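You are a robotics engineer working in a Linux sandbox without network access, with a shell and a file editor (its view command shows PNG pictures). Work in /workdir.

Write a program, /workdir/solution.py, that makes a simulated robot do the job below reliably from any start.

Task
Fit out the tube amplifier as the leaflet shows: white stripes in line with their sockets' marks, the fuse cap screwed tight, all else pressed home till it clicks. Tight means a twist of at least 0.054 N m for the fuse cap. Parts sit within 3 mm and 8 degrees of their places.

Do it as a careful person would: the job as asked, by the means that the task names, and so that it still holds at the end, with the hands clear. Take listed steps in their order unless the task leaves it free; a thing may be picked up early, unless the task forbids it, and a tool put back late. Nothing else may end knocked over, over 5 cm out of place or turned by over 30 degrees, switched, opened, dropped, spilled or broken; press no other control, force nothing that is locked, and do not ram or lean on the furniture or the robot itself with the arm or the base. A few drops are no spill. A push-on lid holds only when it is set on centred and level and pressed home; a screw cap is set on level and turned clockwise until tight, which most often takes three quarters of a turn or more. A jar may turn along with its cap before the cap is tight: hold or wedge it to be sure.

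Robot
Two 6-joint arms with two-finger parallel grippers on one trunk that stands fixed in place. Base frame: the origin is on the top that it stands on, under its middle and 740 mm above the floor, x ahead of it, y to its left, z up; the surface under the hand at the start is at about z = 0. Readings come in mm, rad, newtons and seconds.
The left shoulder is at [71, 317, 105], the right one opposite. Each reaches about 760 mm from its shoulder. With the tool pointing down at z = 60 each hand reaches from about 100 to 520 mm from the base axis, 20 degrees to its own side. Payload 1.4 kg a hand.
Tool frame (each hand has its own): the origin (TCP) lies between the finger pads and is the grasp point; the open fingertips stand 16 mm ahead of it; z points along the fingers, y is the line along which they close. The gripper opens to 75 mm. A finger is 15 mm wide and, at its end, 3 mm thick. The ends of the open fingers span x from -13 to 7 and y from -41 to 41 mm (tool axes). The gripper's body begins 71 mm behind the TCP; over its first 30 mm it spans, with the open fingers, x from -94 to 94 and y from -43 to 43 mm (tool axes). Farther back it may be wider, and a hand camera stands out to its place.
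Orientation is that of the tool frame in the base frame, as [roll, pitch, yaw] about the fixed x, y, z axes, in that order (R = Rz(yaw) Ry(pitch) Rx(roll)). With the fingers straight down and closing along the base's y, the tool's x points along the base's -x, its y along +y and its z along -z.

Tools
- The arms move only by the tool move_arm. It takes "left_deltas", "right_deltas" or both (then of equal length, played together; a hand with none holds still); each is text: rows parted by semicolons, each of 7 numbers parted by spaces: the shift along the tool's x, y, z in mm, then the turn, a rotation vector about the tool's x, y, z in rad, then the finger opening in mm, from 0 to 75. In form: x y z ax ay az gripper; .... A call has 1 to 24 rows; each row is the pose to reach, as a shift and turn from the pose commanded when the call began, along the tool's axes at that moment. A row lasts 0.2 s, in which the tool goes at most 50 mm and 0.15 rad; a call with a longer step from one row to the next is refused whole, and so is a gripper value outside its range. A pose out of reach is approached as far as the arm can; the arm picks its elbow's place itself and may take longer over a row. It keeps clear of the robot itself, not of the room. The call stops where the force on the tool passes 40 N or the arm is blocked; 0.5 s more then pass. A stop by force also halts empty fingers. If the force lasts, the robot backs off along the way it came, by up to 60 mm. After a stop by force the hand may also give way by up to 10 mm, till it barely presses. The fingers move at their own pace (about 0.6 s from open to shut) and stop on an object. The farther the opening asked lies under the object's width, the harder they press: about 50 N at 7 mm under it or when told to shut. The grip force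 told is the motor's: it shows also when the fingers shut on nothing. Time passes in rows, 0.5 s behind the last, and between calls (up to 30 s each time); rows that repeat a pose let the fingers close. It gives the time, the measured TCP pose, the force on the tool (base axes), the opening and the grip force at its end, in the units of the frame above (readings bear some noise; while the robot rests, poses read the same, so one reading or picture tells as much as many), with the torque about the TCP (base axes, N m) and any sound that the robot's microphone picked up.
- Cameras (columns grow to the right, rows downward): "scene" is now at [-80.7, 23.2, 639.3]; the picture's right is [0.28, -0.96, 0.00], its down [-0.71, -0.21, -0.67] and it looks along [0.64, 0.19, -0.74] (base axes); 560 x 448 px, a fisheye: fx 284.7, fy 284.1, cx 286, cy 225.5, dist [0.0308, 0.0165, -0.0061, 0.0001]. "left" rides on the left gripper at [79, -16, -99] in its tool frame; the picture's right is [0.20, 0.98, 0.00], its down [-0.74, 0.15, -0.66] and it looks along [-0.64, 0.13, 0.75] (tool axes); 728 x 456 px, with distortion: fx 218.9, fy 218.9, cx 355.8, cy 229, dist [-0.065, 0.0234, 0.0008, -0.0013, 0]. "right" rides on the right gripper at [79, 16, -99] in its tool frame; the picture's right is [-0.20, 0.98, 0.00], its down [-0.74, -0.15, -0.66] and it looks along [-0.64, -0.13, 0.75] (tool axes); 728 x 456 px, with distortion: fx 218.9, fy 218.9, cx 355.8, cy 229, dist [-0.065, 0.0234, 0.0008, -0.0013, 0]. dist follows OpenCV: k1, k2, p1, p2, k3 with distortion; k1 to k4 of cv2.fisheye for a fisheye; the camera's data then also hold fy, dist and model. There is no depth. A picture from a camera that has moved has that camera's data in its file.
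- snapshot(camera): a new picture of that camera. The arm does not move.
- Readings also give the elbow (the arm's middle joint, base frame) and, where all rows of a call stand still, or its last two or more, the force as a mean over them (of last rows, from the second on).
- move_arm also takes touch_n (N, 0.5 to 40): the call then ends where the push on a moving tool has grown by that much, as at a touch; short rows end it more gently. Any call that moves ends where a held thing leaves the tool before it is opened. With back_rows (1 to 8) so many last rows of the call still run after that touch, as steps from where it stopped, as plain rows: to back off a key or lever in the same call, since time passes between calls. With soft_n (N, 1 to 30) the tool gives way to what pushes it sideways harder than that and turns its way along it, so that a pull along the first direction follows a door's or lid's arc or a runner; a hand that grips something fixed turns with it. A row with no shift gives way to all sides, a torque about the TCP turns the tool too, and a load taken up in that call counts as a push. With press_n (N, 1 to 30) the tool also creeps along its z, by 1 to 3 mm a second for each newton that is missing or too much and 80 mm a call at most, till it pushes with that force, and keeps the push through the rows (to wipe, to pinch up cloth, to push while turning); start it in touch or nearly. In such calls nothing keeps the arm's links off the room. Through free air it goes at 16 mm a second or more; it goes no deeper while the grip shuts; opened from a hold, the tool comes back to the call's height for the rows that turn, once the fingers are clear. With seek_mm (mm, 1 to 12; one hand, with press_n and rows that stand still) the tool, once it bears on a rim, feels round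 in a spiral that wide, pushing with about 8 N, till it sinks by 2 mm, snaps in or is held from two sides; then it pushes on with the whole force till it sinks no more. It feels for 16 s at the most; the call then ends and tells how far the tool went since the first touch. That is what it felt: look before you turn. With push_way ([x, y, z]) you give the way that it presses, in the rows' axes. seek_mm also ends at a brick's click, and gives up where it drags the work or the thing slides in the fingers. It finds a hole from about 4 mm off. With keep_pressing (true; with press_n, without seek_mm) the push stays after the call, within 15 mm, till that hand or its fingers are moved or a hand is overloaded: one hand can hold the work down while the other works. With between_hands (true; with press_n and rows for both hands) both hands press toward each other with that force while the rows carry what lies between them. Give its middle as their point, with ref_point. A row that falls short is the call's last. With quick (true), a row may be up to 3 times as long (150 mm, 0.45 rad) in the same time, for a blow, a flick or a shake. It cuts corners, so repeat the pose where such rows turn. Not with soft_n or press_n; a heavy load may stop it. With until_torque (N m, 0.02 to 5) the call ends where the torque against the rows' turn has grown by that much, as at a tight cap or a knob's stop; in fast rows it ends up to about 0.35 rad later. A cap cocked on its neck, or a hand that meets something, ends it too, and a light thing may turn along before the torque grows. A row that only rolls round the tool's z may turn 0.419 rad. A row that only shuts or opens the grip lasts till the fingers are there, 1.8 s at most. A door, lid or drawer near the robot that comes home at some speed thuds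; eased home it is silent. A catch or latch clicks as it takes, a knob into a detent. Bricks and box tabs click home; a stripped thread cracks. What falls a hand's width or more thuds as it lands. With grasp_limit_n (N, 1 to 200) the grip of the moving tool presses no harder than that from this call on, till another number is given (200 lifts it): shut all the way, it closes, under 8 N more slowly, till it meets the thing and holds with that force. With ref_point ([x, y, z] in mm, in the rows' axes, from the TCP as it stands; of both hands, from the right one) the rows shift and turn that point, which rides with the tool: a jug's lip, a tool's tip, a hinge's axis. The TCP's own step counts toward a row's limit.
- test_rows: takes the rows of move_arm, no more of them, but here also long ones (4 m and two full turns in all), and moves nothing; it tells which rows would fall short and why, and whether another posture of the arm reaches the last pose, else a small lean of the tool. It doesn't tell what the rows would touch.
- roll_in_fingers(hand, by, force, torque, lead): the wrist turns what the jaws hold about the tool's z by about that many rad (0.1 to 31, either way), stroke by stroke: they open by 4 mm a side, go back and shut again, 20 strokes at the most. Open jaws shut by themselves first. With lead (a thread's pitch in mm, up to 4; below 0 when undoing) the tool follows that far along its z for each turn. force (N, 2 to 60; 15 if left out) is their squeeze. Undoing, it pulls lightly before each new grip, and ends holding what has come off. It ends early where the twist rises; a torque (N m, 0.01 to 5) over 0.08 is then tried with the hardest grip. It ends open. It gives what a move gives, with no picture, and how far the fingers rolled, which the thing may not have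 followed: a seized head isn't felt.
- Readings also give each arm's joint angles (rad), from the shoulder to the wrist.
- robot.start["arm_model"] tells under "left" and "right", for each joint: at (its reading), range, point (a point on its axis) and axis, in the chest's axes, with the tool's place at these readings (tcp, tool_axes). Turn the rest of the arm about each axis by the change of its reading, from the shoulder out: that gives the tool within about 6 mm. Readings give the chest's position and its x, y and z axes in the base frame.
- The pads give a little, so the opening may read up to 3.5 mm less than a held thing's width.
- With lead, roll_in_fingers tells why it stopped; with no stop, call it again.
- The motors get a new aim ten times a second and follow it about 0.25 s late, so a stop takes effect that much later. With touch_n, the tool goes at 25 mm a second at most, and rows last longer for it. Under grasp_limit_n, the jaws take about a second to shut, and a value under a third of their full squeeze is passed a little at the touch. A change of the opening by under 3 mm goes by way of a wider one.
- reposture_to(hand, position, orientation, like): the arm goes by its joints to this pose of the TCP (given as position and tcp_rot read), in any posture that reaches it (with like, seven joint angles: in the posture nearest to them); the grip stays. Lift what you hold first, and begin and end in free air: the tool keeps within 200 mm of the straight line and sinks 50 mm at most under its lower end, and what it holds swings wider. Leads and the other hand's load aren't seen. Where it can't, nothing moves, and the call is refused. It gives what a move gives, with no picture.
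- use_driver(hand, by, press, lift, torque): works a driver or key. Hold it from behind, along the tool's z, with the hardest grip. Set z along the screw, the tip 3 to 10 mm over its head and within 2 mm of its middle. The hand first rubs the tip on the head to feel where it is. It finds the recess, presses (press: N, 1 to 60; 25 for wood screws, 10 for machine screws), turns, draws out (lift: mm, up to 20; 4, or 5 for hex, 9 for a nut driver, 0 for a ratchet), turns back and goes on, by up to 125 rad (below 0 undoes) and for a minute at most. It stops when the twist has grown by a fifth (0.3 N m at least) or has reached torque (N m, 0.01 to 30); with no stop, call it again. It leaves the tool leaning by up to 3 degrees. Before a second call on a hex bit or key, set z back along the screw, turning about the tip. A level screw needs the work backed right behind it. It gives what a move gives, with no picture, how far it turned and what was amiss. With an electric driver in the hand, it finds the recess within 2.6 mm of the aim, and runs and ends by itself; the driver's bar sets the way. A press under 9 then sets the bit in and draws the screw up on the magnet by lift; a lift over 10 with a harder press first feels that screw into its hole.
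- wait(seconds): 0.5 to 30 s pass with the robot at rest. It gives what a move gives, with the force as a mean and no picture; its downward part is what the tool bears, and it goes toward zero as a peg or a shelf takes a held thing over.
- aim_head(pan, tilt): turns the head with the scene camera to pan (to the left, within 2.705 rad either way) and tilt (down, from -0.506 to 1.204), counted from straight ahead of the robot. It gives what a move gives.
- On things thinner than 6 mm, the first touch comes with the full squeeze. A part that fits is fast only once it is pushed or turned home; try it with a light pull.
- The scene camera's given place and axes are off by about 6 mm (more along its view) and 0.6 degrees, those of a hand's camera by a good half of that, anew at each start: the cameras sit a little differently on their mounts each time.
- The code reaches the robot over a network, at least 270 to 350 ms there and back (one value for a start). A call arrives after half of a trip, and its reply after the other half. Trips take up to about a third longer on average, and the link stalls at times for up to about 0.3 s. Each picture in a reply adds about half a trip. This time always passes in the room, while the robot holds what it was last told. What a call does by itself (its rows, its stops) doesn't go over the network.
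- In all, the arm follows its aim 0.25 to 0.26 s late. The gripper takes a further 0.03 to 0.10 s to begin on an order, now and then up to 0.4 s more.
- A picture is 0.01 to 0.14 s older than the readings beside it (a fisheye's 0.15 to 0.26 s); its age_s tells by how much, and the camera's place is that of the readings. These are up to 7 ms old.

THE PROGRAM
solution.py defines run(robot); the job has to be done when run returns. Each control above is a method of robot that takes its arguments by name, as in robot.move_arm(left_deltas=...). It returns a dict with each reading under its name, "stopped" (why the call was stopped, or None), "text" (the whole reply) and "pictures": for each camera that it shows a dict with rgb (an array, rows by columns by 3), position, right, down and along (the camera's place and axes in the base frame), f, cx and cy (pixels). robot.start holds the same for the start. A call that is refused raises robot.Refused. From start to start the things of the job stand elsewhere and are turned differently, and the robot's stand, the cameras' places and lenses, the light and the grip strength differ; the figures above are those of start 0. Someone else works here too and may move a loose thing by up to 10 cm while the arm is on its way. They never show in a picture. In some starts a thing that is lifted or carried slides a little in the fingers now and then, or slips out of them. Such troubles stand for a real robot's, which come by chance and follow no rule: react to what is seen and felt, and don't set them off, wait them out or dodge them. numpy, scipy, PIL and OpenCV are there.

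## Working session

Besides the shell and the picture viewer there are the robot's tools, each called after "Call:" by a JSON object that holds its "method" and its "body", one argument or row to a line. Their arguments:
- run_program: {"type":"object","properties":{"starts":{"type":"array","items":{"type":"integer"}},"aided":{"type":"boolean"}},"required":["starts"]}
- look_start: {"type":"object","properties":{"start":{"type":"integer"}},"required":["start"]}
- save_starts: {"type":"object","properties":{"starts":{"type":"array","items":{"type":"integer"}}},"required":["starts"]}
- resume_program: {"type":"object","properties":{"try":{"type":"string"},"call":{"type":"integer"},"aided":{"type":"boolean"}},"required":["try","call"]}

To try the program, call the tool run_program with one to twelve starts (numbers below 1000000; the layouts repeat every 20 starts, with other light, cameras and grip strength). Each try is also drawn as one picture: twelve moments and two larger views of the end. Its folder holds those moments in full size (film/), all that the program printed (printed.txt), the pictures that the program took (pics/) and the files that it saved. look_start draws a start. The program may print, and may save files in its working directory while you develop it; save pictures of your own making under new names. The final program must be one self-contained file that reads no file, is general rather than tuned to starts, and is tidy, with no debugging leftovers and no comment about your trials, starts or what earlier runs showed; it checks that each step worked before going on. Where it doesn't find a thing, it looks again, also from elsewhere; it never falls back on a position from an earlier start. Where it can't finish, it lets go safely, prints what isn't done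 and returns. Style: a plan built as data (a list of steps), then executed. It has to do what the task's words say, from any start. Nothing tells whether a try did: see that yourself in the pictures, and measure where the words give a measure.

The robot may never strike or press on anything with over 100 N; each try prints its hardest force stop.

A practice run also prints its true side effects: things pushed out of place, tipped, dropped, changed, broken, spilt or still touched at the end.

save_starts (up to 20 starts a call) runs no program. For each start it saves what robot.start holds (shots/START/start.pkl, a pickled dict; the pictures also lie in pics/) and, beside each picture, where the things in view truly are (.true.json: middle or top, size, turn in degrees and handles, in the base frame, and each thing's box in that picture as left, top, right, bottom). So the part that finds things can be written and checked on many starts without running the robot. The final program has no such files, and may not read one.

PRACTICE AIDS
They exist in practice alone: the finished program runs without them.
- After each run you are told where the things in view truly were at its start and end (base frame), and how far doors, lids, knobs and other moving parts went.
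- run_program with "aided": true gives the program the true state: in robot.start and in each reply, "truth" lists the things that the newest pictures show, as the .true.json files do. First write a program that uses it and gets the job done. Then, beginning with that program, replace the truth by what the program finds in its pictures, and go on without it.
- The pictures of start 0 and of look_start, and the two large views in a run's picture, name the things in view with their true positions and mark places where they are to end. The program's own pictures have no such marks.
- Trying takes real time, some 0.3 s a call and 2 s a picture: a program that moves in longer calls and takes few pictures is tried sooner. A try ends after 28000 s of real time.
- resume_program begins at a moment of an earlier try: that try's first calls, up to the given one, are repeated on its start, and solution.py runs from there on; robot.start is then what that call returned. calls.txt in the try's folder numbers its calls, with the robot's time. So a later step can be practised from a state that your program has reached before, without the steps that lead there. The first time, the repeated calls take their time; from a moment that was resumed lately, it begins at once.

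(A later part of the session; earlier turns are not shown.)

```bash
cd /workdir && cat src/f_work.py src/g_run.py
```

```text
# ---------------------------------------------------------------- the work

SPARE = 8.              # mm between the part and each open finger
ROW = np.radians(6)     # the cap's turn in one row
TIGHT = .15             # N m of twist, well above the wrist's friction plus what the cap needs


def backed(tools, kind):
    """Tool poses drawn back along the fingers till these are clear of a part that they had between them."""
    lean = np.arccos(np.clip(-tools[..., 2, 2], -1, 1))
    way = 17 + np.minimum((kind.height - kind.grip_at + 4) / np.maximum(np.cos(lean), .1),
                          (kind.radius + 14) / np.maximum(np.sin(lean), .1))
    result = tools.copy()
    result[..., :3, 3] -= way[..., None] * tools[..., :3, 2]
    return result


def grips_of(kind):
    """Tool poses in a part's frame, by lean and by heading."""
    leans, headings = np.radians(np.arange(0, kind.most_lean + 1, 5)), np.radians(np.arange(0, 360, 10))
    tools = np.array([[leaning((0, 0, 0), heading, lean) for heading in headings] for lean in leans])
    tools[..., :3, 3] = kind.grip_at * UP - tools[..., :3, :3] @ PAD
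    return tools


class Fitter(Cell):
    """Takes the parts from their trays to their sockets."""

    # ---- choosing

    def rate(self, arm, part, tools, lift):
        """How good these tool poses are for taking or leaving the part: clear of all else, and easy to reach."""
        flat = tools.reshape(-1, 4, 4)
        aside = np.abs(wrap(heading_of(flat) - arm.kin.bearing(flat[:, :3, 3])))
        scores, ok = np.full(len(flat), -np.inf), np.flatnonzero((aside < 2) & (flat[:, 2, 2] < -.2))
        back = backed(flat, part.kind)
        for choices in ([flat], [pose(lift * UP) @ flat], [back, arm.outward(back, EASE - .05)]):
            if len(ok):
                ok = ok[np.max([arm.joints_for(poses[ok])[1] for poses in choices], 0) > .08]
        if len(ok):
            balls, obstacles = hand_balls(part.kind.width + 2 * SPARE, arm.mount[:3, 3]), self.obstacles(arm, [part])
            tips, rest = balls[balls[:, 2] > -12], balls[balls[:, 2] <= -12]
            gaps = np.array([clearance(flat[ok], tips, obstacles) + 3,
                             np.minimum(clearance(flat[ok], rest, obstacles), clearance(back[ok], balls, obstacles) - 2)])
            reach = np.linalg.norm(flat[ok, :2, 3] - arm.kin.base[:2], axis=1)
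            scores[ok] = (np.minimum(gaps - 12, 0) + 4 * np.minimum(gaps - 6, 0)).sum(0) - 4 * aside[ok] - (reach / 300) ** 2
        return scores.reshape(tools.shape[:-2])

    def rate_seat(self, arm, part, tools):
        """Like rate, at the part's socket; a short reach is stiffer, and a stripe should face the camera."""
        chassis, kind = self.bench.chassis.pose, part.kind
        scores = self.rate(arm, part, tools, kind.free_at - kind.home_at + 8)
        scores -= (np.linalg.norm(tools[..., :2, 3] - arm.kin.base[:2], axis=-1) / 300) ** 2
        if kind.keyed:
            scores -= 10 * np.maximum(np.abs(wrap(heading_of(tools) - yaw_of(chassis))) - 1., 0)
        return scores

    def choose_grip(self, part):
        """The arm, and the tool's pose in the part's frame, that serve best both to take the part and to fit it."""
        grips, choices = grips_of(part.kind), []
        for arm in self.arms:
            take = self.rate(arm, part, part.in_base() @ grips, 22)
            if np.isfinite(take).any():
                put = self.rate_seat(arm, part, self.bench.chassis.pose @ part.seat @ grips)
                total = take + (put if part.kind.keyed else put.max(1, keepdims=True))
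                total -= np.arange(len(grips))[:, None]
                best = np.unravel_index(np.argmax(total), total.shape)
                choices.append((total[best], arm, grips[best]))
        score, arm, grip = max(choices, key=lambda c: c[0], default=(-np.inf, None, None))
        if score < -90:
            raise Trouble(f'there is no way to grip the {part.name}')
        return arm, grip

    def choose_turn(self, arm, part):
        """The turn in its seat that suits the held part best."""
        if part.kind.keyed:
            return 0.
        turns = np.radians(np.arange(0, 360, 10))
        seats = self.bench.chassis.pose @ part.seat @ flat_poses(np.c_[0 * turns, 0 * turns, turns])
        return turns[np.argmax(self.rate_seat(arm, part, seats @ inverse(arm.hold)))]

    # ---- taking

    def take(self, part):
        """Picks the part up, unless a hand has it; returns that arm."""
        for arm in self.arms:
            if arm.held is part:
                return arm
        for _ in range(4):
            arm, grip = self.choose_grip(part)
            self.park(self.arms[arm is self.left])
            self.travel(arm, arm.eased(backed(part.in_base() @ grip, part.kind)), part.kind.width + 2 * SPARE + 2)
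            picture = self.look(arm, part.station, [part], fresh=True)
            if self.confirm(arm, picture, part) and self.close_in(arm, part, grip):
                return self.grasp(arm, part)
            self.hunt(arm, part)
        raise Trouble(f'the {part.name} is never where it was seen')

    def close_in(self, arm, part, grip):
        """Brings the open fingers round the part; backs out and says so if the part is gone."""
        along = (part.in_base() @ grip)[:3, 2]
        arm.approach(part.in_base() @ grip, along, tries=1)
        if not self.confirm(arm, self.look(arm, part.station, [part]), part):
            arm.glide(arm.eased(backed(arm.tool, part.kind)))
            return False
        sideways, height = arm.miss(part.in_base() @ grip)
        if sideways > .9 or height > 1.5:
            arm.approach(part.in_base() @ grip, along, within=.9)
        return True

    def grasp(self, arm, part):
        """Shuts the fingers on the part, notes how it sits in them, and lifts it."""
        kind = part.kind
        arm.shut(kind.force)
        if not arm.grips(kind):
            raise Trouble(f'the fingers did not get the {part.name}')
        self.look(arm, part.station, [part])
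        hold = inverse(arm.tool) @ part.in_base()
        arm.taken = arm.hold = pose((0, -apply(hold, kind.grip_at * UP)[1], 0)) @ hold
        part.came_from, arm.held, part.station = (part.station, part.pose), part, None
        arm.glide(pose(22 * UP) @ arm.tool, 4.)
        return arm

    def hunt(self, arm, part):
        """Looks for a part that is not at its place: from here, then from higher up and from both sides."""
        place = part.in_base()[:3, 3]
        bearing, reach = arm.kin.bearing(place), np.linalg.norm((place - arm.kin.base)[:2])
        side = 1 if arm is self.left else -1
        for view in (None, (0, 40), (.3, 0), (-.3, 0), (0, -40)):
            if view:
                out = np.clip(reach - view[1], 190, 430)
                self.travel(arm, self.stand(arm, side * bearing + view[0], out, 150), 75.)
            if self.find(arm, self.look(arm, part.station, [part], fresh=bool(view)), part):
                return
        raise Trouble(f'the {part.name} is not to be found')

    # ---- fitting

    def seated(self, arm, part, turned, height, off=(0, 0)):
        """The tool's pose with the held part upright on its socket's axis, the foot at this height."""
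        x, y = part.seat[:2, 3] + off
        return self.bench.chassis.pose @ flat_pose(x, y, height, turned) @ inverse(arm.hold)

    def foot(self, arm, part):
        """How far the held part's foot is beside its socket's axis, and its height."""
        foot = (inverse(self.bench.chassis.pose) @ arm.tool @ arm.hold)[:3, 3]
        return np.hypot(*(foot - part.seat[:3, 3])[:2]), foot[2]

    def line_up(self, arm, part, turned, height, off=(0, 0), within=.7):
        """Brings the held part over its socket, by sight."""
        for _ in range(3):
            arm.approach(self.seated(arm, part, turned, height, off), within=within)
            self.see_hold(arm, self.look(arm, self.bench.chassis))
            goal = self.seated(arm, part, turned, height, off)
            error = step_of(inverse(goal @ arm.hold) @ arm.tool @ arm.hold)
            if np.hypot(*error[:2]) < 1.3 * within and np.linalg.norm(error[3:]) < .035:
                return

    def sink(self, arm, part, turned, off, clicks):
        """Lowers the lined-up part in short steps; where it sticks, pushes harder and stirs. Tells if it got home."""
        kind, lead, snaps, force = part.kind, arm.aim - arm.joints, arm.snaps, 0.
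        for _ in range(16):
            height = self.foot(arm, part)[1]
            entered, lower = height < kind.rim_at - 2.5, max(min(height, kind.rim_at + 1) - 3.5, kind.home_at - 1)
            if force > (16 if entered else 5):
                return False
            goals = [self.seated(arm, part, turned, z, off) for z in np.linspace(height, lower, 4)[1:]]
            if force:
                radius = 1.5 if entered else 1 + .8 * force
                for angle in np.arange(9) * np.pi / 4:
                    stir = off + radius * np.array([np.cos(angle), np.sin(angle)])
                    goals.append(self.seated(arm, part, turned + .06 * kind.keyed * np.sin(2 * angle), lower, stir))
            aims = arm.joints_for(goals + goals[2:3] * 2)[0] + lead
            push = arm.pushing(-force * UP, (arm.tool @ arm.hold)[:3, 3])
            arm.play(aims + np.outer(np.minimum(np.arange(1, len(aims) + 1) / 3, 1) if force < 3 else np.ones(len(aims)), push))
            aside, now = self.foot(arm, part)
            if arm.snaps > snaps if clicks else now < kind.home_at + 1.5:
                return True
            if aside > 4:
                return False
            if now > height - 1.2:
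                force += 2.5 if force < 5 else 4
        return False

    def insert(self, arm, part, turned, clicks=True):
        """Carries the held part to its socket and gets it home."""
        kind, chassis = part.kind, self.bench.chassis
        self.travel(arm, arm.eased(self.seated(arm, part, turned, kind.free_at + 16)))
        self.see_hold(arm, self.look(arm, chassis, fresh=True))
        if kind.free_at > kind.rim_at + 6:
            self.line_up(arm, part, turned, kind.free_at + 4, within=1.)
        for radial, across in ((0, 0), (0, 0), (1.7, 0), (-1.7, 0), (0, 1.5), (0, -1.5)):
            off = (turn(heading_of(inverse(chassis.pose) @ arm.tool) * UP) @ (radial, across, 0))[:2]
            self.line_up(arm, part, turned, kind.rim_at + 4, off)
            if self.sink(arm, part, turned, off, clicks):
                return
            arm.relax()
            arm.glide(pose((kind.rim_at + 6 - self.foot(arm, part)[1]) * UP) @ arm.tool, 3.)
            self.see_hold(arm, self.look(arm, chassis))
        raise Trouble(f'the {part.name} does not go home')

    def let_go(self, arm, part, height):
        """Opens the fingers from a part that is in its socket, with its foot at this height."""
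        arm.relax()
        part.station, part.pose = self.bench.chassis, pose((height - part.kind.home_at) * UP) @ part.seat
        arm.open(part.kind.width + 2 * SPARE - 4)

    def leave(self, arm, part, height):
        """Lets go of a part that is home, draws back and looks at it."""
        self.let_go(arm, part, height)
        arm.glide(arm.eased(backed(arm.tool, part.kind)), 8.)
        picture = self.look(arm, self.bench.chassis, [part])
        self.fit_part(arm, picture, part, part.in_base(), np.diag(spread((.3, .3, 1.), (.5, .5, .01))))
        part.fitted = True

    def press_in(self, part):
        arm = self.take(part)
        self.insert(arm, part, self.choose_turn(arm, part))
        self.leave(arm, part, part.kind.home_at)

    def drop_in(self, part):
        arm = self.take(part)
        self.insert(arm, part, self.choose_turn(arm, part), clicks=False)
        self.leave(arm, part, part.kind.home_at)

    def choose_stroke(self, arm, part):
        """The longest clockwise run of turns in its seat, a row apart, through which the hand can take the cap."""
        turns = -ROW * np.arange(120)
        seats = self.bench.chassis.pose @ part.seat @ flat_poses(np.c_[0 * turns, 0 * turns, turns])
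        scores = self.rate(arm, part, seats @ inverse(arm.hold), 25)
        for rows in range(24, 5, -3):
            worst = [scores[k:k + rows + 1].min() for k in range(60)]
            if max(worst) > -14:
                return turns[np.argmax(worst):][:rows + 1]
        raise Trouble('there is no room to turn the cap')

    def turn_cap(self, arm, part, turns, height):
        """One stroke with the cap in the fingers; tells whether the twist rose and stayed up."""
        lead = arm.sag + arm.pushing(-1.5 * UP, (arm.tool @ arm.hold)[:3, 3])
        aims, risen = arm.joints_for([self.seated(arm, part, t, height - 1) for t in turns[1:]])[0] + lead, False
        while len(aims):
            rows = 1 if risen else 3
            arm.play(aims[:rows])
            if arm.twist > (TIGHT if risen else 2 * TIGHT):
                return True
            aims, risen = aims[rows:], arm.twist > TIGHT
        return False

    def screw_on(self, part):
        """Sets the cap on and turns it clockwise, stroke by stroke, till it is tight."""
        arm, kind, chassis = self.take(part), part.kind, self.bench.chassis
        turns = self.choose_stroke(arm, part)
        self.insert(arm, part, turns[0], clicks=False)
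        height, sweep_angle = kind.home_at, turns[0] - turns[-1]
        for _ in range(int(26 / sweep_angle)):
            tight = self.turn_cap(arm, part, turns, height)
            height = max(height - PITCH * sweep_angle / (2 * np.pi), CAP_TIGHT_AT)
            if tight:
                return self.leave(arm, part, CAP_TIGHT_AT)
            self.let_go(arm, part, height)
            arm.play(arm.joints_for([self.seated(arm, part, t, height) for t in turns[::-1]])[0])
            self.look(arm, chassis, [part])
            arm.approach(self.seated(arm, part, turns[0], height), within=.8, tries=2)
            arm.shut(30)
            if not arm.grips(kind):
                raise Trouble('the cap is not on its holder')
        raise Trouble('the cap does not get tight')

    # ---- troubles

    def recover(self, part, trouble):
        """Gets the hands into free air after a trouble, and finds a lost station again."""
        for arm in self.arms:
            if arm.held and not arm.grips(arm.held.kind):
                part.station, part.pose = part.came_from
                arm.held = None
            arm.relax()
            if not arm.held and arm.opening == 0:
                arm.open(part.kind.width + 2 * SPARE - 3)
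            if arm.tool[2, 3] < 150:
                arm.glide(arm.eased(pose(30 * UP) @ arm.tool if arm.held else backed(arm.tool, part.kind), .5))
        if isinstance(trouble, Lost):
            for arm in self.arms:
                self.park(arm)
            self.locate_all([trouble.station])

    def put_back(self, arm):
        """Sets a held part down where it was taken."""
        part, (station, place) = arm.held, arm.held.came_from
        self.travel(arm, arm.eased(pose(25 * UP) @ station.pose @ place @ inverse(arm.hold)))
        for height in (16, 16, 1):
            self.look(arm, station)
            arm.approach(pose(height * UP) @ station.pose @ place @ inverse(arm.hold))
        part.station, part.pose = station, place
        arm.open(part.kind.width + 2 * SPARE - 3)
        arm.glide(arm.eased(backed(arm.tool, part.kind)), 8.)

    def carry_out(self, action, part):
        """Does one step of the plan, and tries again after a trouble."""
        for tries_left in (2, 1, 0):
            try:
                return getattr(self, action)(part)
            except Trouble as trouble:
                print(f'{part.name}: {trouble}')
                self.recover(part, trouble)
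                if not tries_left:
                    raise

    def finish(self):
        """Leaves the hands empty and clear."""
        for arm in self.arms:
            try:
                if arm.held:
                    self.put_back(arm)
                self.park(arm)
            except Trouble as trouble:
                print(f'while clearing the {arm.name} hand: {trouble}')
# ---------------------------------------------------------------- the plan, in the leaflet's order

PLAN = [
    ('press_in', 'bulb'), ('drop_in', 'fuse'),
    ('press_in', 'dome'), ('screw_on', 'fuse cap'),
    ('press_in', 'knob 1'), ('press_in', 'knob 2'),
    ('press_in', 'small tube 1'), ('press_in', 'small tube 2'), ('press_in', 'small tube 3'),
    ('press_in', 'shield 1'), ('press_in', 'shield 2'), ('press_in', 'shield 3'),
    ('press_in', 'rectifier'),
    ('press_in', 'capacitor'),
    ('press_in', 'output tube 1'), ('press_in', 'output tube 2')]


def run(robot):
    fitter = Fitter(robot)
    try:
        fitter.survey()
        for action, name in PLAN:
            fitter.carry_out(action, fitter.bench.parts[name])
    except Trouble as trouble:
        print('Giving up:', trouble)
    fitter.finish()
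    missing = [name for _, name in PLAN if not fitter.bench.parts[name].fitted]
    print('Not done: ' + ', '.join(missing) if missing else 'The amplifier is fitted out.')
```

```bash
cd /workdir && cat src/b_vision.py; cat dev/debug.py; cat dev/lg.sh dev/mk.sh dev/ed.py dev/dry.py dev/dryall.sh dev/t3.py
```

```text
# ---------------------------------------------------------------- pictures

class Picture:
    """A picture with its lens; all points are in the camera's frame."""

    WAYS = 8

    def __init__(self, data):
        self.rgb = data['rgb']
        self.height, self.width = self.rgb.shape[:2]
        self.focal = np.array([data['f'], data.get('fy', data['f'])])
        self.centre = np.array([data['cx'], data['cy']])
        self.dist = np.array(data['dist'], float)
        self.fisheye = data['model'] == 'fisheye'
        u, _, vt = np.linalg.svd(np.array([data['right'], data['down'], data['along']]).T)
        self.told = pose(data['position'], u @ vt)
        self.smooth = cv2.GaussianBlur(self.rgb.astype(np.float32), (0, 0), .7)
        self.covered = np.zeros((self.height, self.width), np.uint8)
        self.edge_distances = None

    def project(self, points):
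        xy = points[..., :2] / np.maximum(points[..., 2:], 1.)
        k, r2 = self.dist, np.minimum((xy ** 2).sum(-1, keepdims=True), 400 if self.fisheye else 6)
        if self.fisheye:
            r = np.sqrt(r2) + 1e-9
            t = np.arctan(r)
            bent = xy * t * (1 + k[0] * t ** 2 + k[1] * t ** 4 + k[2] * t ** 6 + k[3] * t ** 8) / r
        else:
            skew = k[[3, 2]]
            bent = xy * (1 + k[0] * r2 + k[1] * r2 ** 2 + k[4] * r2 ** 3 + 2 * xy @ skew[:, None]) + r2 * skew
        return bent * self.focal + self.centre

    def rays(self, pixels):
        matrix = np.array([[self.focal[0], 0, self.centre[0]], [0, self.focal[1], self.centre[1]], [0, 0, 1]])
        pixels = np.asarray(pixels, float).reshape(-1, 1, 2)
        if self.fisheye:
            xy = cv2.fisheye.undistortPoints(pixels, matrix, self.dist)
        else:
            xy = cv2.undistortPointsIter(pixels, matrix, self.dist, None, None, (3, 40, 1e-9))
        return unit(np.c_[xy.reshape(-1, 2), np.ones(len(xy))])

    def cover(self, points, margin):
        """Marks the hull of these points as hidden."""
        t = np.linspace(0, 1, 5)[:, None, None, None]
        between = (points[:, None] * t + points[None] * (1 - t)).reshape(-1, 3)
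        hull = cv2.convexHull(self.project(between).round().astype(np.int32))
        cv2.fillConvexPoly(self.covered, hull, 1)
        cv2.polylines(self.covered, [hull], True, 1, 2 * margin + 1)

    def open_at(self, pixels, border=5):
        u, v = np.rint(pixels).astype(int).T
        inside = (u >= border) & (u < self.width - border) & (v >= border) & (v < self.height - border)
        return inside & (self.covered[v.clip(0, self.height - 1), u.clip(0, self.width - 1)] == 0)

    def colours(self, pixels):
        pixels = np.asarray(pixels, np.float32)
        grid = pixels.reshape(-1, pixels.shape[-2], 2)
        found = cv2.remap(self.smooth, grid[..., 0], grid[..., 1], cv2.INTER_CUBIC, borderMode=cv2.BORDER_REPLICATE)
        return found.reshape(pixels.shape[:-1] + (3,))

    def nearness(self, sigma):
        """For each edge direction, a map that is high near such an edge and about nought in clutter."""
        if self.edge_distances is None:
            gx, gy = (cv2.Sobel(self.smooth, cv2.CV_32F, a, 1 - a) for a in (1, 0))
            best = np.argmax(gx ** 2 + gy ** 2, axis=2)[..., None]
            gx, gy = (np.take_along_axis(g, best, 2)[..., 0] for g in (gx, gy))
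            edge = cv2.Canny(gx.astype(np.int16), gy.astype(np.int16), 18, 36, L2gradient=True) > 0
            way = np.arctan2(gy, gx) * self.WAYS / np.pi
            self.edge_distances = []
            for k in range(self.WAYS):
                alike = np.abs((way - k + self.WAYS / 2) % self.WAYS - self.WAYS / 2) < .9
                self.edge_distances.append(cv2.distanceTransform(np.uint8(~(edge & alike)), cv2.DIST_L2, 3))
        maps = []
        for distance in self.edge_distances:
            near = np.exp(-.5 * (distance / sigma) ** 2)
            near -= .7 * cv2.blur(near, (int(8 * sigma) + 13,) * 2)
            near[self.covered > 0] = .1
            near[[0, -1]], near[:, [0, -1]] = .1, .1
            maps.append(near)
        return np.array(maps)

    def peaks(self, pixels, normals, kinds, reach):
        """Offsets and strengths of the three best edges (or bright lines) across each point."""
        s = np.arange(-reach - 1.5, reach + 1.6, .5)
        along = normals[:, ::-1] * (1, -1)
        line = pixels[:, None] + s[None, :, None] * normals[:, None]
        colour = sum(self.colours(line + t * along[:, None]) for t in (-1, 0, 1)) / 3
        slope = np.linalg.norm(colour[:, 3:-1] - colour[:, 1:-3], axis=2)
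        ridge = np.maximum((2 * colour[:, 2:-2] - colour[:, 4:] - colour[:, :-4]).sum(2), 0)
        value = np.where(kinds[:, None] > 0, ridge, slope)
        left, mid, right = value[:, :-2], value[:, 1:-1], value[:, 2:]
        offsets = s[3:-3] + .25 * (left - right) / np.minimum(left - 2 * mid + right, -1e-6)
        strength = np.where((mid >= left) & (mid > right), mid, 0)
        order = np.argsort(-strength, axis=1)[:, :3]
        strength = np.take_along_axis(strength, order, 1)
        return np.where(strength > 0, np.take_along_axis(offsets, order, 1), 99.), strength


class Outline:
    """Edges of a model in a picture; the model's pose in the camera is view."""

    def __init__(self, picture, view, rows, masked=True):
        self.picture, self.view = picture, view
        points = apply(view, rows[:, :3])
        keep = points[:, 2] > 25
        if masked:
            keep &= picture.open_at(picture.project(points))
        self.rows = rows[keep]
        self.place(view)

    def place(self, view):
        """Works out pixels, normals, and how the pixels move with a step of the model."""
        self.view, project, p = view, self.picture.project, self.rows[:, :3]
        self.pixels = project(apply(view, p))
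        slopes = np.stack([project(apply(view, p + .1 * e)) - self.pixels for e in np.eye(3)], 2) / .1
        self.normals = unit(np.einsum('nij,nj->ni', slopes, self.rows[:, 3:6]))[:, ::-1] * (1, -1)
        self.moves = np.concatenate([slopes, np.cross(p[:, None], slopes)], 2)

    def scores(self, steps, maps, most=400):
        """How well the edges lie on the picture's after each of these steps."""
        pick = np.unique(np.linspace(0, len(self.rows) - 1, min(most, len(self.rows))).astype(int))
        ways = np.rint(np.arctan2(self.normals[pick, 1], self.normals[pick, 0]) * len(maps) / np.pi)
        at = self.pixels[pick].ravel() + steps @ self.moves[pick].reshape(-1, 6).T
        u = np.rint(at[:, 0::2]).astype(int).clip(0, maps.shape[2] - 1)
        v = np.rint(at[:, 1::2]).astype(int).clip(0, maps.shape[1] - 1)
        return maps[ways.astype(int) % len(maps), v, u].mean(1)

    def match(self, reach):
        """Finds the picture's edges near the model's; returns them as offsets along the normals."""
        offsets, strength = self.picture.peaks(self.pixels, self.normals, self.rows[:, 6], reach)
        trust = strength ** 2 / (strength ** 2 + 7. ** 2) * (strength / (strength[:, :1] + 1e-6))
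        return offsets, trust


def weigh(offsets, trust, sigma):
    """Chooses each point's likeliest edge: its offset and its weight."""
    weight = trust * np.exp(-.5 * (offsets / sigma) ** 2)
    best = np.argmax(weight, axis=1)[:, None]
    return np.take_along_axis(offsets, best, 1)[:, 0], np.take_along_axis(weight, best, 1)[:, 0]


def search(picture, view, edges_at, root, sigmas=(6., 3.5, 2.), count=2500):
    """Looks for the best pose among view @ nudge(root @ z), z standard normal."""
    rng = np.random.default_rng(0)
    outline = Outline(picture, view, edges_at(view))
    if len(outline.rows) < 12:
        return view
    z = rng.standard_normal((2 * count, root.shape[1]))
    z[0] = 0
    moves = (outline.moves @ root).reshape(-1, root.shape[1])
    shape = np.linalg.inv(np.linalg.cholesky(2 * moves.T @ moves / len(moves) + 4 * np.eye(root.shape[1])))
    for sigma in sigmas:
        maps = picture.nearness(sigma)
        for jitter in (1.2, .6, .3):
            value = outline.scores(z @ root.T, maps) - .002 * (z ** 2).sum(1)
            best = z[np.argsort(-value)[:count // 40]]
            z = np.repeat(best, 20, axis=0)
            z = np.vstack([best, z + jitter * sigma * rng.standard_normal(z.shape) @ shape])
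    return view @ nudge(root @ best[0])


def flat_poses(places, z=0.):
    """A stack of level poses from rows of x, y and yaw."""
    T = np.tile(np.eye(4), (len(places), 1, 1))
    T[:, :3, :3] = Rotation.from_rotvec(places[:, 2:] * UP).as_matrix()
    T[:, :2, 3], T[:, 2, 3] = places[:, :2], z
    return T


def sweep(picture, views, rows, maps, most=160):
    """How well a model's edges lie on the picture's, for each of many poses of the model in the camera."""
    rows = rows[np.unique(np.linspace(0, len(rows) - 1, min(most, len(rows))).astype(int))].astype(np.float32)
    scores = []
    for chunk in np.array_split(views.astype(np.float32), len(views) // 1000 + 1):
        axes = chunk[:, :3, :3].transpose(0, 2, 1)
        points = rows[:, :3] @ axes + chunk[:, None, :3, 3]
        pixels = picture.project(points)
        along = picture.project(points + rows[:, 3:6] @ axes) - pixels
        ways = np.rint(np.arctan2(along[..., 0], -along[..., 1]) * len(maps) / np.pi).astype(int) % len(maps)
        u, v = np.rint(pixels.clip(0, (picture.width - 1, picture.height - 1))).astype(int).transpose(2, 0, 1)
        scores.append(maps[ways, v, u].mean(1))
    return np.concatenate(scores)


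def best_places(places, scores, count, apart):
    """The count best places (rows of x, y, ...) that lie at least apart from each other."""
    chosen, scores = [], scores.copy()
    while len(chosen) < count and scores.max() > -1:
        chosen.append(places[np.argmax(scores)])
        scores[np.linalg.norm(places[:, :2] - chosen[-1][:2], axis=1) < apart] = -1
    return chosen


def grid(*ranges):
    """All combinations of values from (first, last, step) ranges."""
    axes = np.meshgrid(*[np.arange(a, b + step / 2, step) for a, b, step in ranges], indexing='ij')
    return np.stack(axes, -1).reshape(-1, len(ranges))


class Fit:
    """A model's pose in the camera, refined from start, with prior view @ nudge(root @ z) for z standard normal."""

    NOISE = 1.

    def __init__(self, picture, view, edges_at, root, start=None, sigmas=(2.5, 1.5, 1., .7), masked=True):
        self.view = view if start is None else start
        self.support, self.count, self.root = 0., 0, root
        z = np.linalg.lstsq(root, step_of(inverse(view) @ self.view), rcond=None)[0]
        outline = None
        for stage, sigma in enumerate(sigmas):
            if outline is None or stage == len(sigmas) - 2:
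                outline = Outline(picture, self.view, edges_at(self.view), masked)
            if len(outline.rows) < 6:
                return
            outline.place(self.view)
            offsets, trust = outline.match(2 * sigma + 1.5)
            slopes = np.einsum('ni,nij->nj', outline.normals, outline.moves) @ root / self.NOISE
            change = np.zeros(len(z))
            for _ in range(5):
                moved = slopes @ change * self.NOISE
                offset, weight = weigh(offsets - moved[:, None], trust, sigma)
                normal = slopes.T @ (slopes * weight[:, None]) + np.eye(len(z))
                change = np.linalg.solve(normal, slopes.T @ (weight * (offset + moved)) / self.NOISE - z)
            z = z + change
            self.view = self.view @ nudge(root @ change)
        self.root = root @ np.linalg.cholesky(np.linalg.inv(normal))
        self.outline, self.weight, self.offset = outline, weight, offset
        self.support, self.count, self.surprise = weight.mean(), len(weight), np.linalg.norm(z)


def carried(T, root):
    """Re-expresses steps taken in frame T as steps of the frame that T is given in."""
    R, p = T[:3, :3], T[:3, 3]
    turns = R @ root[3:]
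    return np.vstack([R @ root[:3] + np.cross(p, turns.T).T, turns])




# ---- development only
import pickle, time, traceback
np.set_printoptions(precision=2, suppress=True, linewidth=220)
SHOTS, CALLS, LINES = [], [], []
def deg(s): return np.r_[s[:3], np.degrees(s[3:])]
def say(*a):
    LINES.append('[%4d %6.1f] ' % (SPY.n, SPY.t) + ' '.join(str(x) for x in a))
def save():
    open('log.txt', 'w').write('\n'.join(LINES) + '\n'); pickle.dump((CALLS, SHOTS), open('log.pkl', 'wb'))
class Spy:
    def __init__(s, robot): s.r = robot; s.start = robot.start; s.Refused = robot.Refused; s.n = 0; s.t = 0; s.truth = None
    def __getattr__(s, name):
        f = getattr(s.r, name)
        def call(**kw):
            try: r = f(**kw)
            except s.Refused as e:
                say('   REFUSED', name, e); raise
            s.n += 1; s.t = r.get('time', s.t); s.last = r
            CALLS.append((s.n, name, {k: v for k, v in kw.items()}, {k: v for k, v in r.items() if k not in ('pictures', 'text', 'truth')}))
            if r.get('pictures'): s.truth = r.get('truth')
            known = ('left_', 'right_', 'chest', 'head pan', 'time', 'left joints', 'right joints', 'taken')
            extra = [l for l in r['text'].split('\n') if not l.startswith(known)]
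            if extra or r['stopped']: say('   <%s>' % name, r['stopped'], '|', ' | '.join(extra))
            return r
        return call
def hook(cls, name, before=None, after=None):
    f = getattr(cls, name)
    def g(self, *a, **k):
        state = before(self, *a, **k) if before else None
        try: r = f(self, *a, **k)
        except Trouble as e:
            say('   TROUBLE in', name, ':', e); raise
        if after: after(self, state, r, *a, **k)
        return r
    setattr(cls, name, g)
def hl(T): return 'heading %.0f lean %.0f' % (np.degrees(heading_of(T)), np.degrees(np.arccos(-T[2, 2])))
def shot(cell, arm, picture, **more):
    if not hasattr(picture, 'shot'):
        picture.shot = dict(n=SPY.n, hand=arm.name, truth=SPY.truth); SHOTS.append(picture.shot)
    picture.shot.update(mount=arm.mount.copy(), width=arm.width, tool=arm.tool, joints=arm.joints.copy(), held=arm.held and arm.held.name, hold=arm.hold, taken=arm.taken, offsets=arm.offsets,
                        stations=[s.pose for s in cell.bench.stations], parts={p.name: (p.station and p.station.name, p.pose) for p in cell.bench.parts.values()}, **more)
def _sight(c, before, f, arm, station, picture, but=(), fresh=False):
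    say('   sight', arm.name, station.name, 'fresh' * fresh, 'support %.2f n %d' % (f.support, f.count) if f else 'FAILED', deg(step_of(inverse(before) @ inverse(station.pose) @ arm.tool)))
    shot(c, arm, picture, station=station.name, but=[p.name for p in but], before=before)
hook(Cell, 'sight', lambda c, arm, station, *a, **k: inverse(station.pose) @ arm.tool, _sight)
def _fit_part(c, _, r, arm, picture, part, at, root, start=None):
    say('      fit_part', part.name, 'support %.2f n %d' % (r[0].support, r[0].count), deg(step_of(inverse(at) @ r[1])))
    shot(c, arm, picture); picture.shot.setdefault('fits', []).append((part.name, at, r[1], r[0].support))
hook(Cell, 'fit_part', None, _fit_part)
def truth_line(c, arm):
    if not SPY.truth or not arm.held: return ''
    T = {}
    ch = [t for t in SPY.truth if t['name'] == 'amplifier chassis']
    if not ch: return ''
    C = flat_pose(*ch[0]['centre'][:2], 0, np.radians(ch[0]['yaw'] + 90))
    mine = inverse(c.bench.chassis.pose) @ arm.tool @ arm.hold; mid = apply(mine, arm.held.kind.height / 2 * UP)
    t = min(SPY.truth, key=lambda t: np.linalg.norm(apply(inverse(C), t['centre']) - mid))
    return '| truth %s minus mine %s tilt %s/%.1f yaw %.0f/%.0f' % (t['name'], apply(inverse(C), t['centre']) - mid, t['tilt'], np.degrees(tilt_of(mine)), np.degrees(wrap(np.radians(t['yaw'] - ch[0]['yaw']))), np.degrees(yaw_of(mine)))
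def _hold(c, before, f, arm, picture):
    mine = inverse(arm.held.seat) @ inverse(c.bench.chassis.pose) @ arm.tool @ arm.hold
    say('   hold step', deg(step_of(inverse(before) @ arm.hold)), 'foot', mine[:3, 3], truth_line(c, arm)); shot(c, arm, picture)
hook(Cell, 'see_hold', lambda c, arm, p: arm.hold, _hold)
hook(Cell, 'locate', None, lambda c, _, r, s, p: say('locate', s.name, r, s.pose[:2, 3], round(np.degrees(yaw_of(s.pose)), 1)))
hook(Cell, 'find', None, lambda c, _, r, arm, pic, part, *a, **k: say('   FIND', part.name, r, part.pose[:3, 3]))
hook(Cell, 'travel', lambda c, arm, goal, *a, **k: say('  travel', arm.name, goal[:3, 3].round(), hl(goal)))
hook(Arm, 'approach', None, lambda a, _, r, goal, *x, **k: say('   approach miss', (a.tool - goal)[:3, 3], 'sag', a.sag * 1000))
hook(Arm, 'find_mount', None, lambda a, _, r, p: say('   mount', a.name, a.mount_known, a.mount[:3, 3]))
hook(Arm, 'shut', None, lambda a, _, r, f: say('   shut: width', a.width, 'force', SPY.last[a.name + '_grip_force']))
hook(Fitter, 'take', lambda c, part: say('TAKE', part.name))
hook(Fitter, 'insert', lambda c, arm, part, *a, **k: say('INSERT', part.name))
hook(Fitter, 'leave', lambda c, arm, part, *a, **k: say('LEAVE', part.name))
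SINKING = []
def _sink_end(c, _, r, arm, part, *a, **k):
    SINKING.clear(); say('  SINK', part.name, r)
hook(Fitter, 'sink', lambda c, arm, part, *a, **k: SINKING.append((c, part)), _sink_end)
hook(Fitter, 'turn_cap', lambda c, arm, part, *a, **k: SINKING.append((c, part)), _sink_end)
hook(Fitter, 'recover', lambda c, part, trouble: (SINKING.clear(), say('RECOVER', part.name, trouble)))
_stripe = stripe_angle
def stripe_angle(picture, view):
    a = _stripe(picture, view); eye = inverse(view)[:3, 3]
    say('      stripe', a and round(np.degrees(a), 1), 'seen from %.0f' % np.degrees(wrap(np.arctan2(eye[1], eye[0]) - np.pi))); return a
def _play(arm, _, r, aims, *a, **k):
    if SINKING:
        part = SINKING[0][1]
        mine = inverse(part.seat) @ inverse(CELL.bench.chassis.pose) @ arm.tool @ arm.hold
        say('      rows', len(aims), 'foot', deg(step_of(mine)), 'F', SPY.last[arm.name + '_ft_force'], 'Tz', arm.twist, 'w', arm.width)
hook(Arm, 'play', None, _play)
def _init(c, _, r, robot):
    global CELL; CELL = c
hook(Cell, '__init__', None, _init)
_run = run
def run(robot):
    global SPY
    SPY = Spy(robot)
    try: _run(SPY)
    except Exception:
        say(traceback.format_exc()); print(traceback.format_exc()[-400:])
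    say('END cpu %.0f' % time.process_time()); print('ended at', SPY.n, SPY.t); save()
#!/bin/bash
# dev/lg.sh run start from to [exclude]
sed -n "/$3/,/$4/p" /workdir/runs/$(printf %03d $1)_start$2/log.txt | grep -vE "${5:-XXXX}" | sed -e 's/  */ /g' -e 's/^\[ *\([0-9]*\) [0-9. ]*\]/\1/' -e 's/\[ /[/g' -e 's/ \]/]/g' | cut -c1-${W:-175}
#!/bin/bash
# dev/mk.sh experiment.py : builds solution.py for an experiment
cd /workdir; cat src/[a-y]_*.py dev/debug.py "$@" > solution.py; python3 -m py_compile solution.py
def sub(path, old, new):
    path = '/workdir/' + (path if '/' in path else __import__('glob').glob('/workdir/src/' + path + '_*.py')[0][9:])
    s = open(path).read(); assert s.count(old) == 1, (path, old, s.count(old)); open(path, 'w').write(s.replace(old, new))
# dry run: kinematics only, perfect sight
exec(open('dev/lib.py').read()); exec(open('dev/truth.py').read())
import traceback, types
class Refused(Exception): pass
class Dry:
    Refused = Refused
    def __init__(s, n):
        s.start = start_of(n); s.t = 0; s.calls = 0; s.pics = 0; s.worst = (99, '')
        s.kin = {h: Kinematics(s.start['arm_model'][h], np.array(s.start['chest position'])) for h in ('left', 'right')}
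        s.T = {h: readpose(s.start, h) for h in s.kin}; s.q = {h: s.kin[h].solve(s.T[h], np.array(s.start[h + '_joint angles'])[JOINTS])[0][0] for h in s.kin}
        s.w = {h: 75. for h in s.kin}; s.what = ''; s.leaf = 1e9
    def reply(s, text=''):
        r = dict(stopped=None, text=text, time=s.t)
        for h in s.kin:
            q7 = np.zeros(7); q7[JOINTS] = s.q[h]
            r.update({h + '_position': s.T[h][:3, 3], h + '_tcp_rot': Rotation.from_matrix(s.T[h][:3, :3]).as_euler('xyz'), h + '_joint angles': q7, h + '_grip_width': s.w[h], h + '_torque': [0, 0, s.twist(h)], h + '_ft_force': [0, 0, 0]})
        return r
    def twist(s, h): return .4 if s.screwed > 14.7 else 0
    screwed = 0
    def move_arm(s, **kw):
        h = 'left' if 'left_deltas' in kw else 'right'; arm = F.left if h == 'left' else F.right
        rows = np.array([r.split() for r in kw[h + '_deltas'].split(';')], float); T0 = last = s.T[h]; s.calls += 1; s.t += .9 + .2 * len(rows); text = ''; Ts = []
        assert len(rows) <= 24
        for r in rows:
            T = T0 @ nudge(r[:6]); d = step_of(inverse(last) @ T); last = T; Ts.append(T)
            if np.linalg.norm(d[:3]) > 50 or np.linalg.norm(d[3:]) > .15 or not 0 <= r[6] <= 75: raise Refused('long row')
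            q, ok = s.kin[h].solve(T, s.q[h])
            if not ok[0] or (np.minimum(q - s.kin[h].limits[:, 0], s.kin[h].limits[:, 1] - q) < -.012).any(): print('    REACH', s.what, q, ok)
            if s.what == 'fuse cap' and r[6] == 0 and (T @ arm.hold)[2, 3] < 65 and (T @ arm.hold)[2, 3] > 55: s.screwed += abs(q[0, 5] - s.q[h][5])
            s.q[h] = q[0]
        s.T[h] = T; part = F.bench.parts.get(s.what)
        B = hand_balls(s.w[h], arm.mount[:3, 3]); g = clearance(np.array(Ts), hand_balls(min(s.w[h], max(r[6], 1)) if r[6] else s.w[h], arm.mount[:3, 3]), F.obstacles(arm, [part] if part else [])).min()
        if s.what not in ('fuse', 'bulb') and g < s.worst[0]: s.worst = (round(float(g), 1), s.what, [f.name for f in traceback.extract_stack()][-5:-2])
        s.w[h] = max(r[6], part.kind.width - 1) if r[6] == 0 else r[6]
        if arm.held and (T @ arm.hold)[2, 3] < arm.held.kind.home_at + 1 and (T @ arm.hold)[2, 3] > 35: text = 'heard: snap'
        return s.reply(text)
    def aim_head(s, **k): return s.reply()
def look(self, arm, station, *a, **k): R.pics += 1; R.t += .5
Cell.look = look; Cell.confirm = lambda *a, **k: True; Cell.see_hold = lambda *a, **k: None; Cell.sight = lambda *a, **k: True
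def _pic(arm): arm.mount_known = True
Arm.picture = _pic; FRICTION = FRICTION * 0
Cell.fit_part = lambda c, arm, pic, part, at, *a, **k: (types.SimpleNamespace(support=.8, count=100), at)
for n in eval(sys.argv[1]):
    R = Dry(n); F = Fitter(R); t0 = time.time()
    Cell.locate_all = lambda c, *a: true_stations(c, json.load(open(f'shots/{n}/pics/000_scene.true.json'))['things'])
    try:
        F.survey()
        for action, name in PLAN:
            R.what = name; getattr(F, action)(F.bench.parts[name])
        for a in F.arms: F.park(a)
        print(n, 'ok', 'sim %.0f calls %d pics %d' % (R.t, R.calls, R.pics), 'worst gap', R.worst, 'cpu %.0f' % (time.time() - t0), flush=True)
    except Exception as e:
        print(n, 'FAIL', R.what, repr(e), ' < '.join('%s:%d' % (f.name, f.lineno) for f in traceback.extract_tb(e.__traceback__)[::-1]), flush=True)
#!/bin/bash
cd /workdir; export OMP_NUM_THREADS=1
python3 dev/dry.py "range(0,20,2)" > v/p0.txt 2>&1 &
python3 dev/dry.py "range(1,20,2)" > v/p1.txt 2>&1; wait; cat v/p0.txt v/p1.txt | cut -c1-260
exec(open('dev/lib.py').read())
exec(open('dev/truth.py').read())
class R: pass
def hl(T): return np.degrees(np.arctan2(-T[0,1],T[1,1])), np.degrees(np.arccos(-T[2,2]))
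for n in eval(sys.argv[1]):
    r=R(); r.start=start_of(n); F=Fitter(r); true_stations(F,json.load(open(f'shots/{n}/pics/000_scene.true.json'))['things'])
    for a in F.arms: a.joints=a.joints_for(F.stand(a,.8,220,190))[0][0]
    o=[]; t=time.time()
    for _,name in PLAN:
        p=F.bench.parts[name]
        try: arm,g=F.choose_grip(p)
        except Trouble as e: o.append(name+' NONE'); continue
        arm.hold=inverse(g); tn=F.choose_turn(arm,p); S=F.seated(arm,p,tn,p.kind.home_at); T=p.in_base()@g
        B=hand_balls(p.kind.width+16,arm.mount[:3,3]); ob=F.obstacles(arm,[p]); gaps=clearance(np.array([T,S]),B[B[:,2]<=-12],ob)
        o.append('%s %s L%.0f h%.0f>%.0f g%.0f/%.0f'%(name[0]+name[-1],arm.name[0],hl(T)[1],hl(T)[0],hl(S)[0],*gaps))
        p.station,p.pose=F.bench.chassis,p.seat
    print(n,F.bench.chassis.pose[:2,3].round(),round(np.degrees(yaw_of(F.bench.chassis.pose))),'|'.join(o if len(sys.argv)>2 else o[4:6]+o[12:]),'%.0fs'%(time.time()-t),flush=True)
```

```bash
cd /workdir && ls runs | tail -30; ls runs/018*/ | head -50; cat dev/lib.py dev/pics.py dev/fits.py dev/holds.py dev/calls.py dev/gap.py
```

```text
012_start12
012_start3
012_start4
012_start5
012_start8
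013_start0
014_start1
014_start12
014_start3
014_start5
015_start0
015_start13
015_start3
015_start9
016_start0
016_start13
016_start3
016_start9
017_start0
017_start13
017_start3
017_start9
018_start20
018_start21
018_start22
018_start23
018_start24
018_start25
018_start26
018_start27
runs/018_start20/:
calls.txt
film
film.png
log.pkl
log.txt
pics
printed.txt
solution.py

runs/018_start21/:
calls.txt
film
film.png
log.pkl
log.txt
pics
printed.txt
solution.py

runs/018_start22/:
calls.txt
film
film.png
log.pkl
log.txt
pics
printed.txt
solution.py

runs/018_start23/:
calls.txt
film
film.png
log.pkl
log.txt
pics
printed.txt
solution.py

runs/018_start24/:
calls.txt
film
film.png
log.pkl
log.txt
pics
printed.txt
solution.py

import pickle, glob, json, sys, os, time
for f in sorted(glob.glob('/workdir/src/[a-y]_*.py')): exec(open(f).read())
exec(open('/workdir/dev/mont.py').read())
np.set_printoptions(precision=2,suppress=True,linewidth=200)
def deg(s): return np.r_[s[:3], np.degrees(s[3:])]
def readpose(r,h): return pose(r[h+'_position'],Rotation.from_euler('xyz',r[h+'_tcp_rot']).as_matrix())
def start_of(n): return pickle.load(open(f'/workdir/shots/{n%20}/start.pkl','rb'))
def load(run, start=""):
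    d=glob.glob(f'/workdir/runs/{run:03d}_*{start}')[0]
    return pickle.load(open(d+'/log.pkl','rb'))
def draw(pic, outlines, s=3, box=None, flip=True, gamma=.8, pad=10):
    im=np.clip((pic.rgb[...,::-1]/255.)**gamma*255,0,255).astype(np.uint8)
    if box is None:
        P=np.vstack([o[0] for o in outlines]); box=(max(0,int(P[:,0].min())-pad),max(0,int(P[:,1].min())-pad),min(pic.width,int(P[:,0].max())+pad),min(pic.height,int(P[:,1].max())+pad))
    im=cv2.resize(im[box[1]:box[3],box[0]:box[2]],None,fx=s,fy=s,interpolation=cv2.INTER_CUBIC)
    for P,w in outlines:
        w=np.ones(len(P)) if w is None else w
        for p,ww in zip(P,w):
            q=((p-box[:2]+.5)*s-.5)*16
            cv2.circle(im,(int(q[0]),int(q[1])),14,(0,255,0) if ww>.35 else (255,0,255),-1,cv2.LINE_AA,4)
    return np.ascontiguousarray(im[::-1,::-1]) if flip else im

def rundir(run, start): return '/workdir/runs/%03d_start%d' % (run, start)
def shots_of(run, start): return {s['n']: s for s in pickle.load(open(rundir(run, start) + '/log.pkl', 'rb'))[1]}
def picture_of(run, start, s, cover=True):
    d = rundir(run, start); ns = [int(l.split()[0]) for l in open(d + '/calls.txt') if 'snapshot' in l]
    fs = sorted((f for f in os.listdir(d + '/pics') if f.endswith('.png') and not f.startswith('000_')), key=lambda f: int(f.split('_')[0]))
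    f = d + '/pics/' + fs[ns.index(s['n'])][:-4]
    d = json.load(open(f + '.json')); d['rgb'] = cv2.imread(f + '.png')[..., ::-1].copy(); p = Picture(d)
    if cover:
        for points in fingers(s['width']) + [PALM]: p.cover(apply(inverse(s['mount']), points), 2)
    return p
class Stub: pass
def restore(run, start, s):
    """A Fitter in the state of a logged picture."""
    r = Stub(); r.start = start_of(start); F = Fitter(r); arm = F.left if s['hand'] == 'left' else F.right
    for st, T in zip(F.bench.stations, s['stations']): st.pose = T
    for name, (st, T) in s['parts'].items():
        p = F.bench.parts[name]; p.pose = T; p.station = next((x for x in F.bench.stations if x.name == st), None)
    arm.mount, arm.mount_known, arm.width, arm.joints, arm.offsets = s['mount'], True, s['width'], s['joints'], s['offsets']
    arm.local = inverse(arm.modelled()) @ s['tool']; arm.held = s['held'] and F.bench.parts[s['held']]; arm.hold, arm.taken = s['hold'], s['taken']
    return F, arm, picture_of(run, start, s)
def label(im, text):
    cv2.putText(im, text, (3, 14), 0, .45, (0, 255, 255), 1); return im
# dev/pics.py run start n,n,.. [scale]
exec(open('dev/lib.py').read())
run,start=int(sys.argv[1]),int(sys.argv[2]); S=shots_of(run,start)
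ims=[label(draw(picture_of(run,start,S[int(n)]),[],1,(0,0,728,456)),n) for n in sys.argv[3].split(',')]
mont(ims,'v/a.png',min(len(ims),int(os.environ.get('C',2))),float(sys.argv[4]) if len(sys.argv)>4 else 1,False)
# dev/fits.py run start n,n,... : draws the first (or k-th) part fit of those pictures
exec(open('dev/lib.py').read())
ims=[]
for spec in sys.argv[2:]:
    start, ns = spec.split(':'); run=int(sys.argv[1]); start=int(start); S=shots_of(run,start)
    for n in ns.split(','):
        n,k=(n+'.0').split('.')[:2]; s=S[int(n)]; F,arm,pic=restore(run,start,s)
        name,at,found,sup=s['fits'][int(k)]; part=F.bench.parts[name]
        fit,_=F.fit_part(arm,pic,part,found,np.diag(spread(.01,.01)))
        c=pic.project(apply(inverse(arm.tool@arm.mount)@found,part.kind.height/2*UP)).astype(int); r=int(os.environ.get('R',45))
        box=(max(c[0]-r,0),max(c[1]-r,0),c[0]+r,c[1]+r)
        for o in ([],[(fit.outline.pixels,fit.weight)]): ims.append(label(draw(pic,o,180/r,box),'%d:%s %s %.2f'%(start,n,name,sup)))
mont(ims,'v/a.png',4,1,False)
# dev/holds.py run start:n,n,... : draws the held part as gripped
exec(open('dev/lib.py').read())
ims=[]
for spec in sys.argv[2:]:
    start, ns = spec.split(':'); run=int(sys.argv[1]); start=int(start); S=shots_of(run,start)
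    for n in ns.split(','):
        s=S[int(n)]; F,arm,pic=restore(run,start,s)
        name,at,found,sup=s['fits'][0]; part=F.bench.parts[name]
        fit,_=F.fit_part(arm,pic,part,at,np.diag(spread(.01,.01)))
        c=pic.project(apply(inverse(arm.tool@arm.mount)@at,part.kind.height/2*UP)).astype(int); r=int(os.environ.get('R',max(45,part.kind.height*1.0)))
        box=(max(c[0]-r,0),max(c[1]-r,0),c[0]+r,c[1]+r)
        o=[(fit.outline.pixels,fit.weight)] if fit.count else []
        for o in ([],o): ims.append(label(draw(pic,o,150/r,box,gamma=.7),'%d:%s %s %.2f'%(start,n,name,sup)))
mont(ims,'v/a.png',int(os.environ.get('C',6)),1,False)
exec(open('dev/lib.py').read())
C=pickle.load(open(rundir(int(sys.argv[1]),int(sys.argv[2]))+'/log.pkl','rb'))[0]
for n,name,kw,r in C:
    if int(sys.argv[3])<=n<=int(sys.argv[4]) and name=='move_arm':
        h='left' if 'left_deltas' in kw else 'right'
        print(n,h,len(kw[h+'_deltas'].split(';')),r['time'],r[h+'_position'],'F',r[h+'_ft_force'],'T',r[h+'_torque'],'w',r[h+'_grip_width'],r[h+'_joint angles'])
exec(open('dev/lib.py').read())
run,start=int(sys.argv[1]),int(sys.argv[2]); S=shots_of(run,start)
for n in sys.argv[3].split(','):
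    F,arm,pic=restore(run,start,S[int(n)]); B=hand_balls(arm.width,arm.mount[:3,3]); out=[]
    things=[(s.name,s.pose,s.solids) for s in F.bench.stations]+[(p.name,p.in_base(),p.kind.solids) for p in F.bench.parts.values() if p.station]+[('fix',*f) for f in F.bench.fixtures]
    for name,T,solids in things:
        d=np.min([s.distance(apply(inverse(T)@arm.tool,B[:,:3]))-B[:,3] for s in solids],0); k=d.argmin(); out.append((round(d[k],1),name,B[k].round().tolist()))
    print(n,arm.tool[:3,3],sorted(out)[:5])
```

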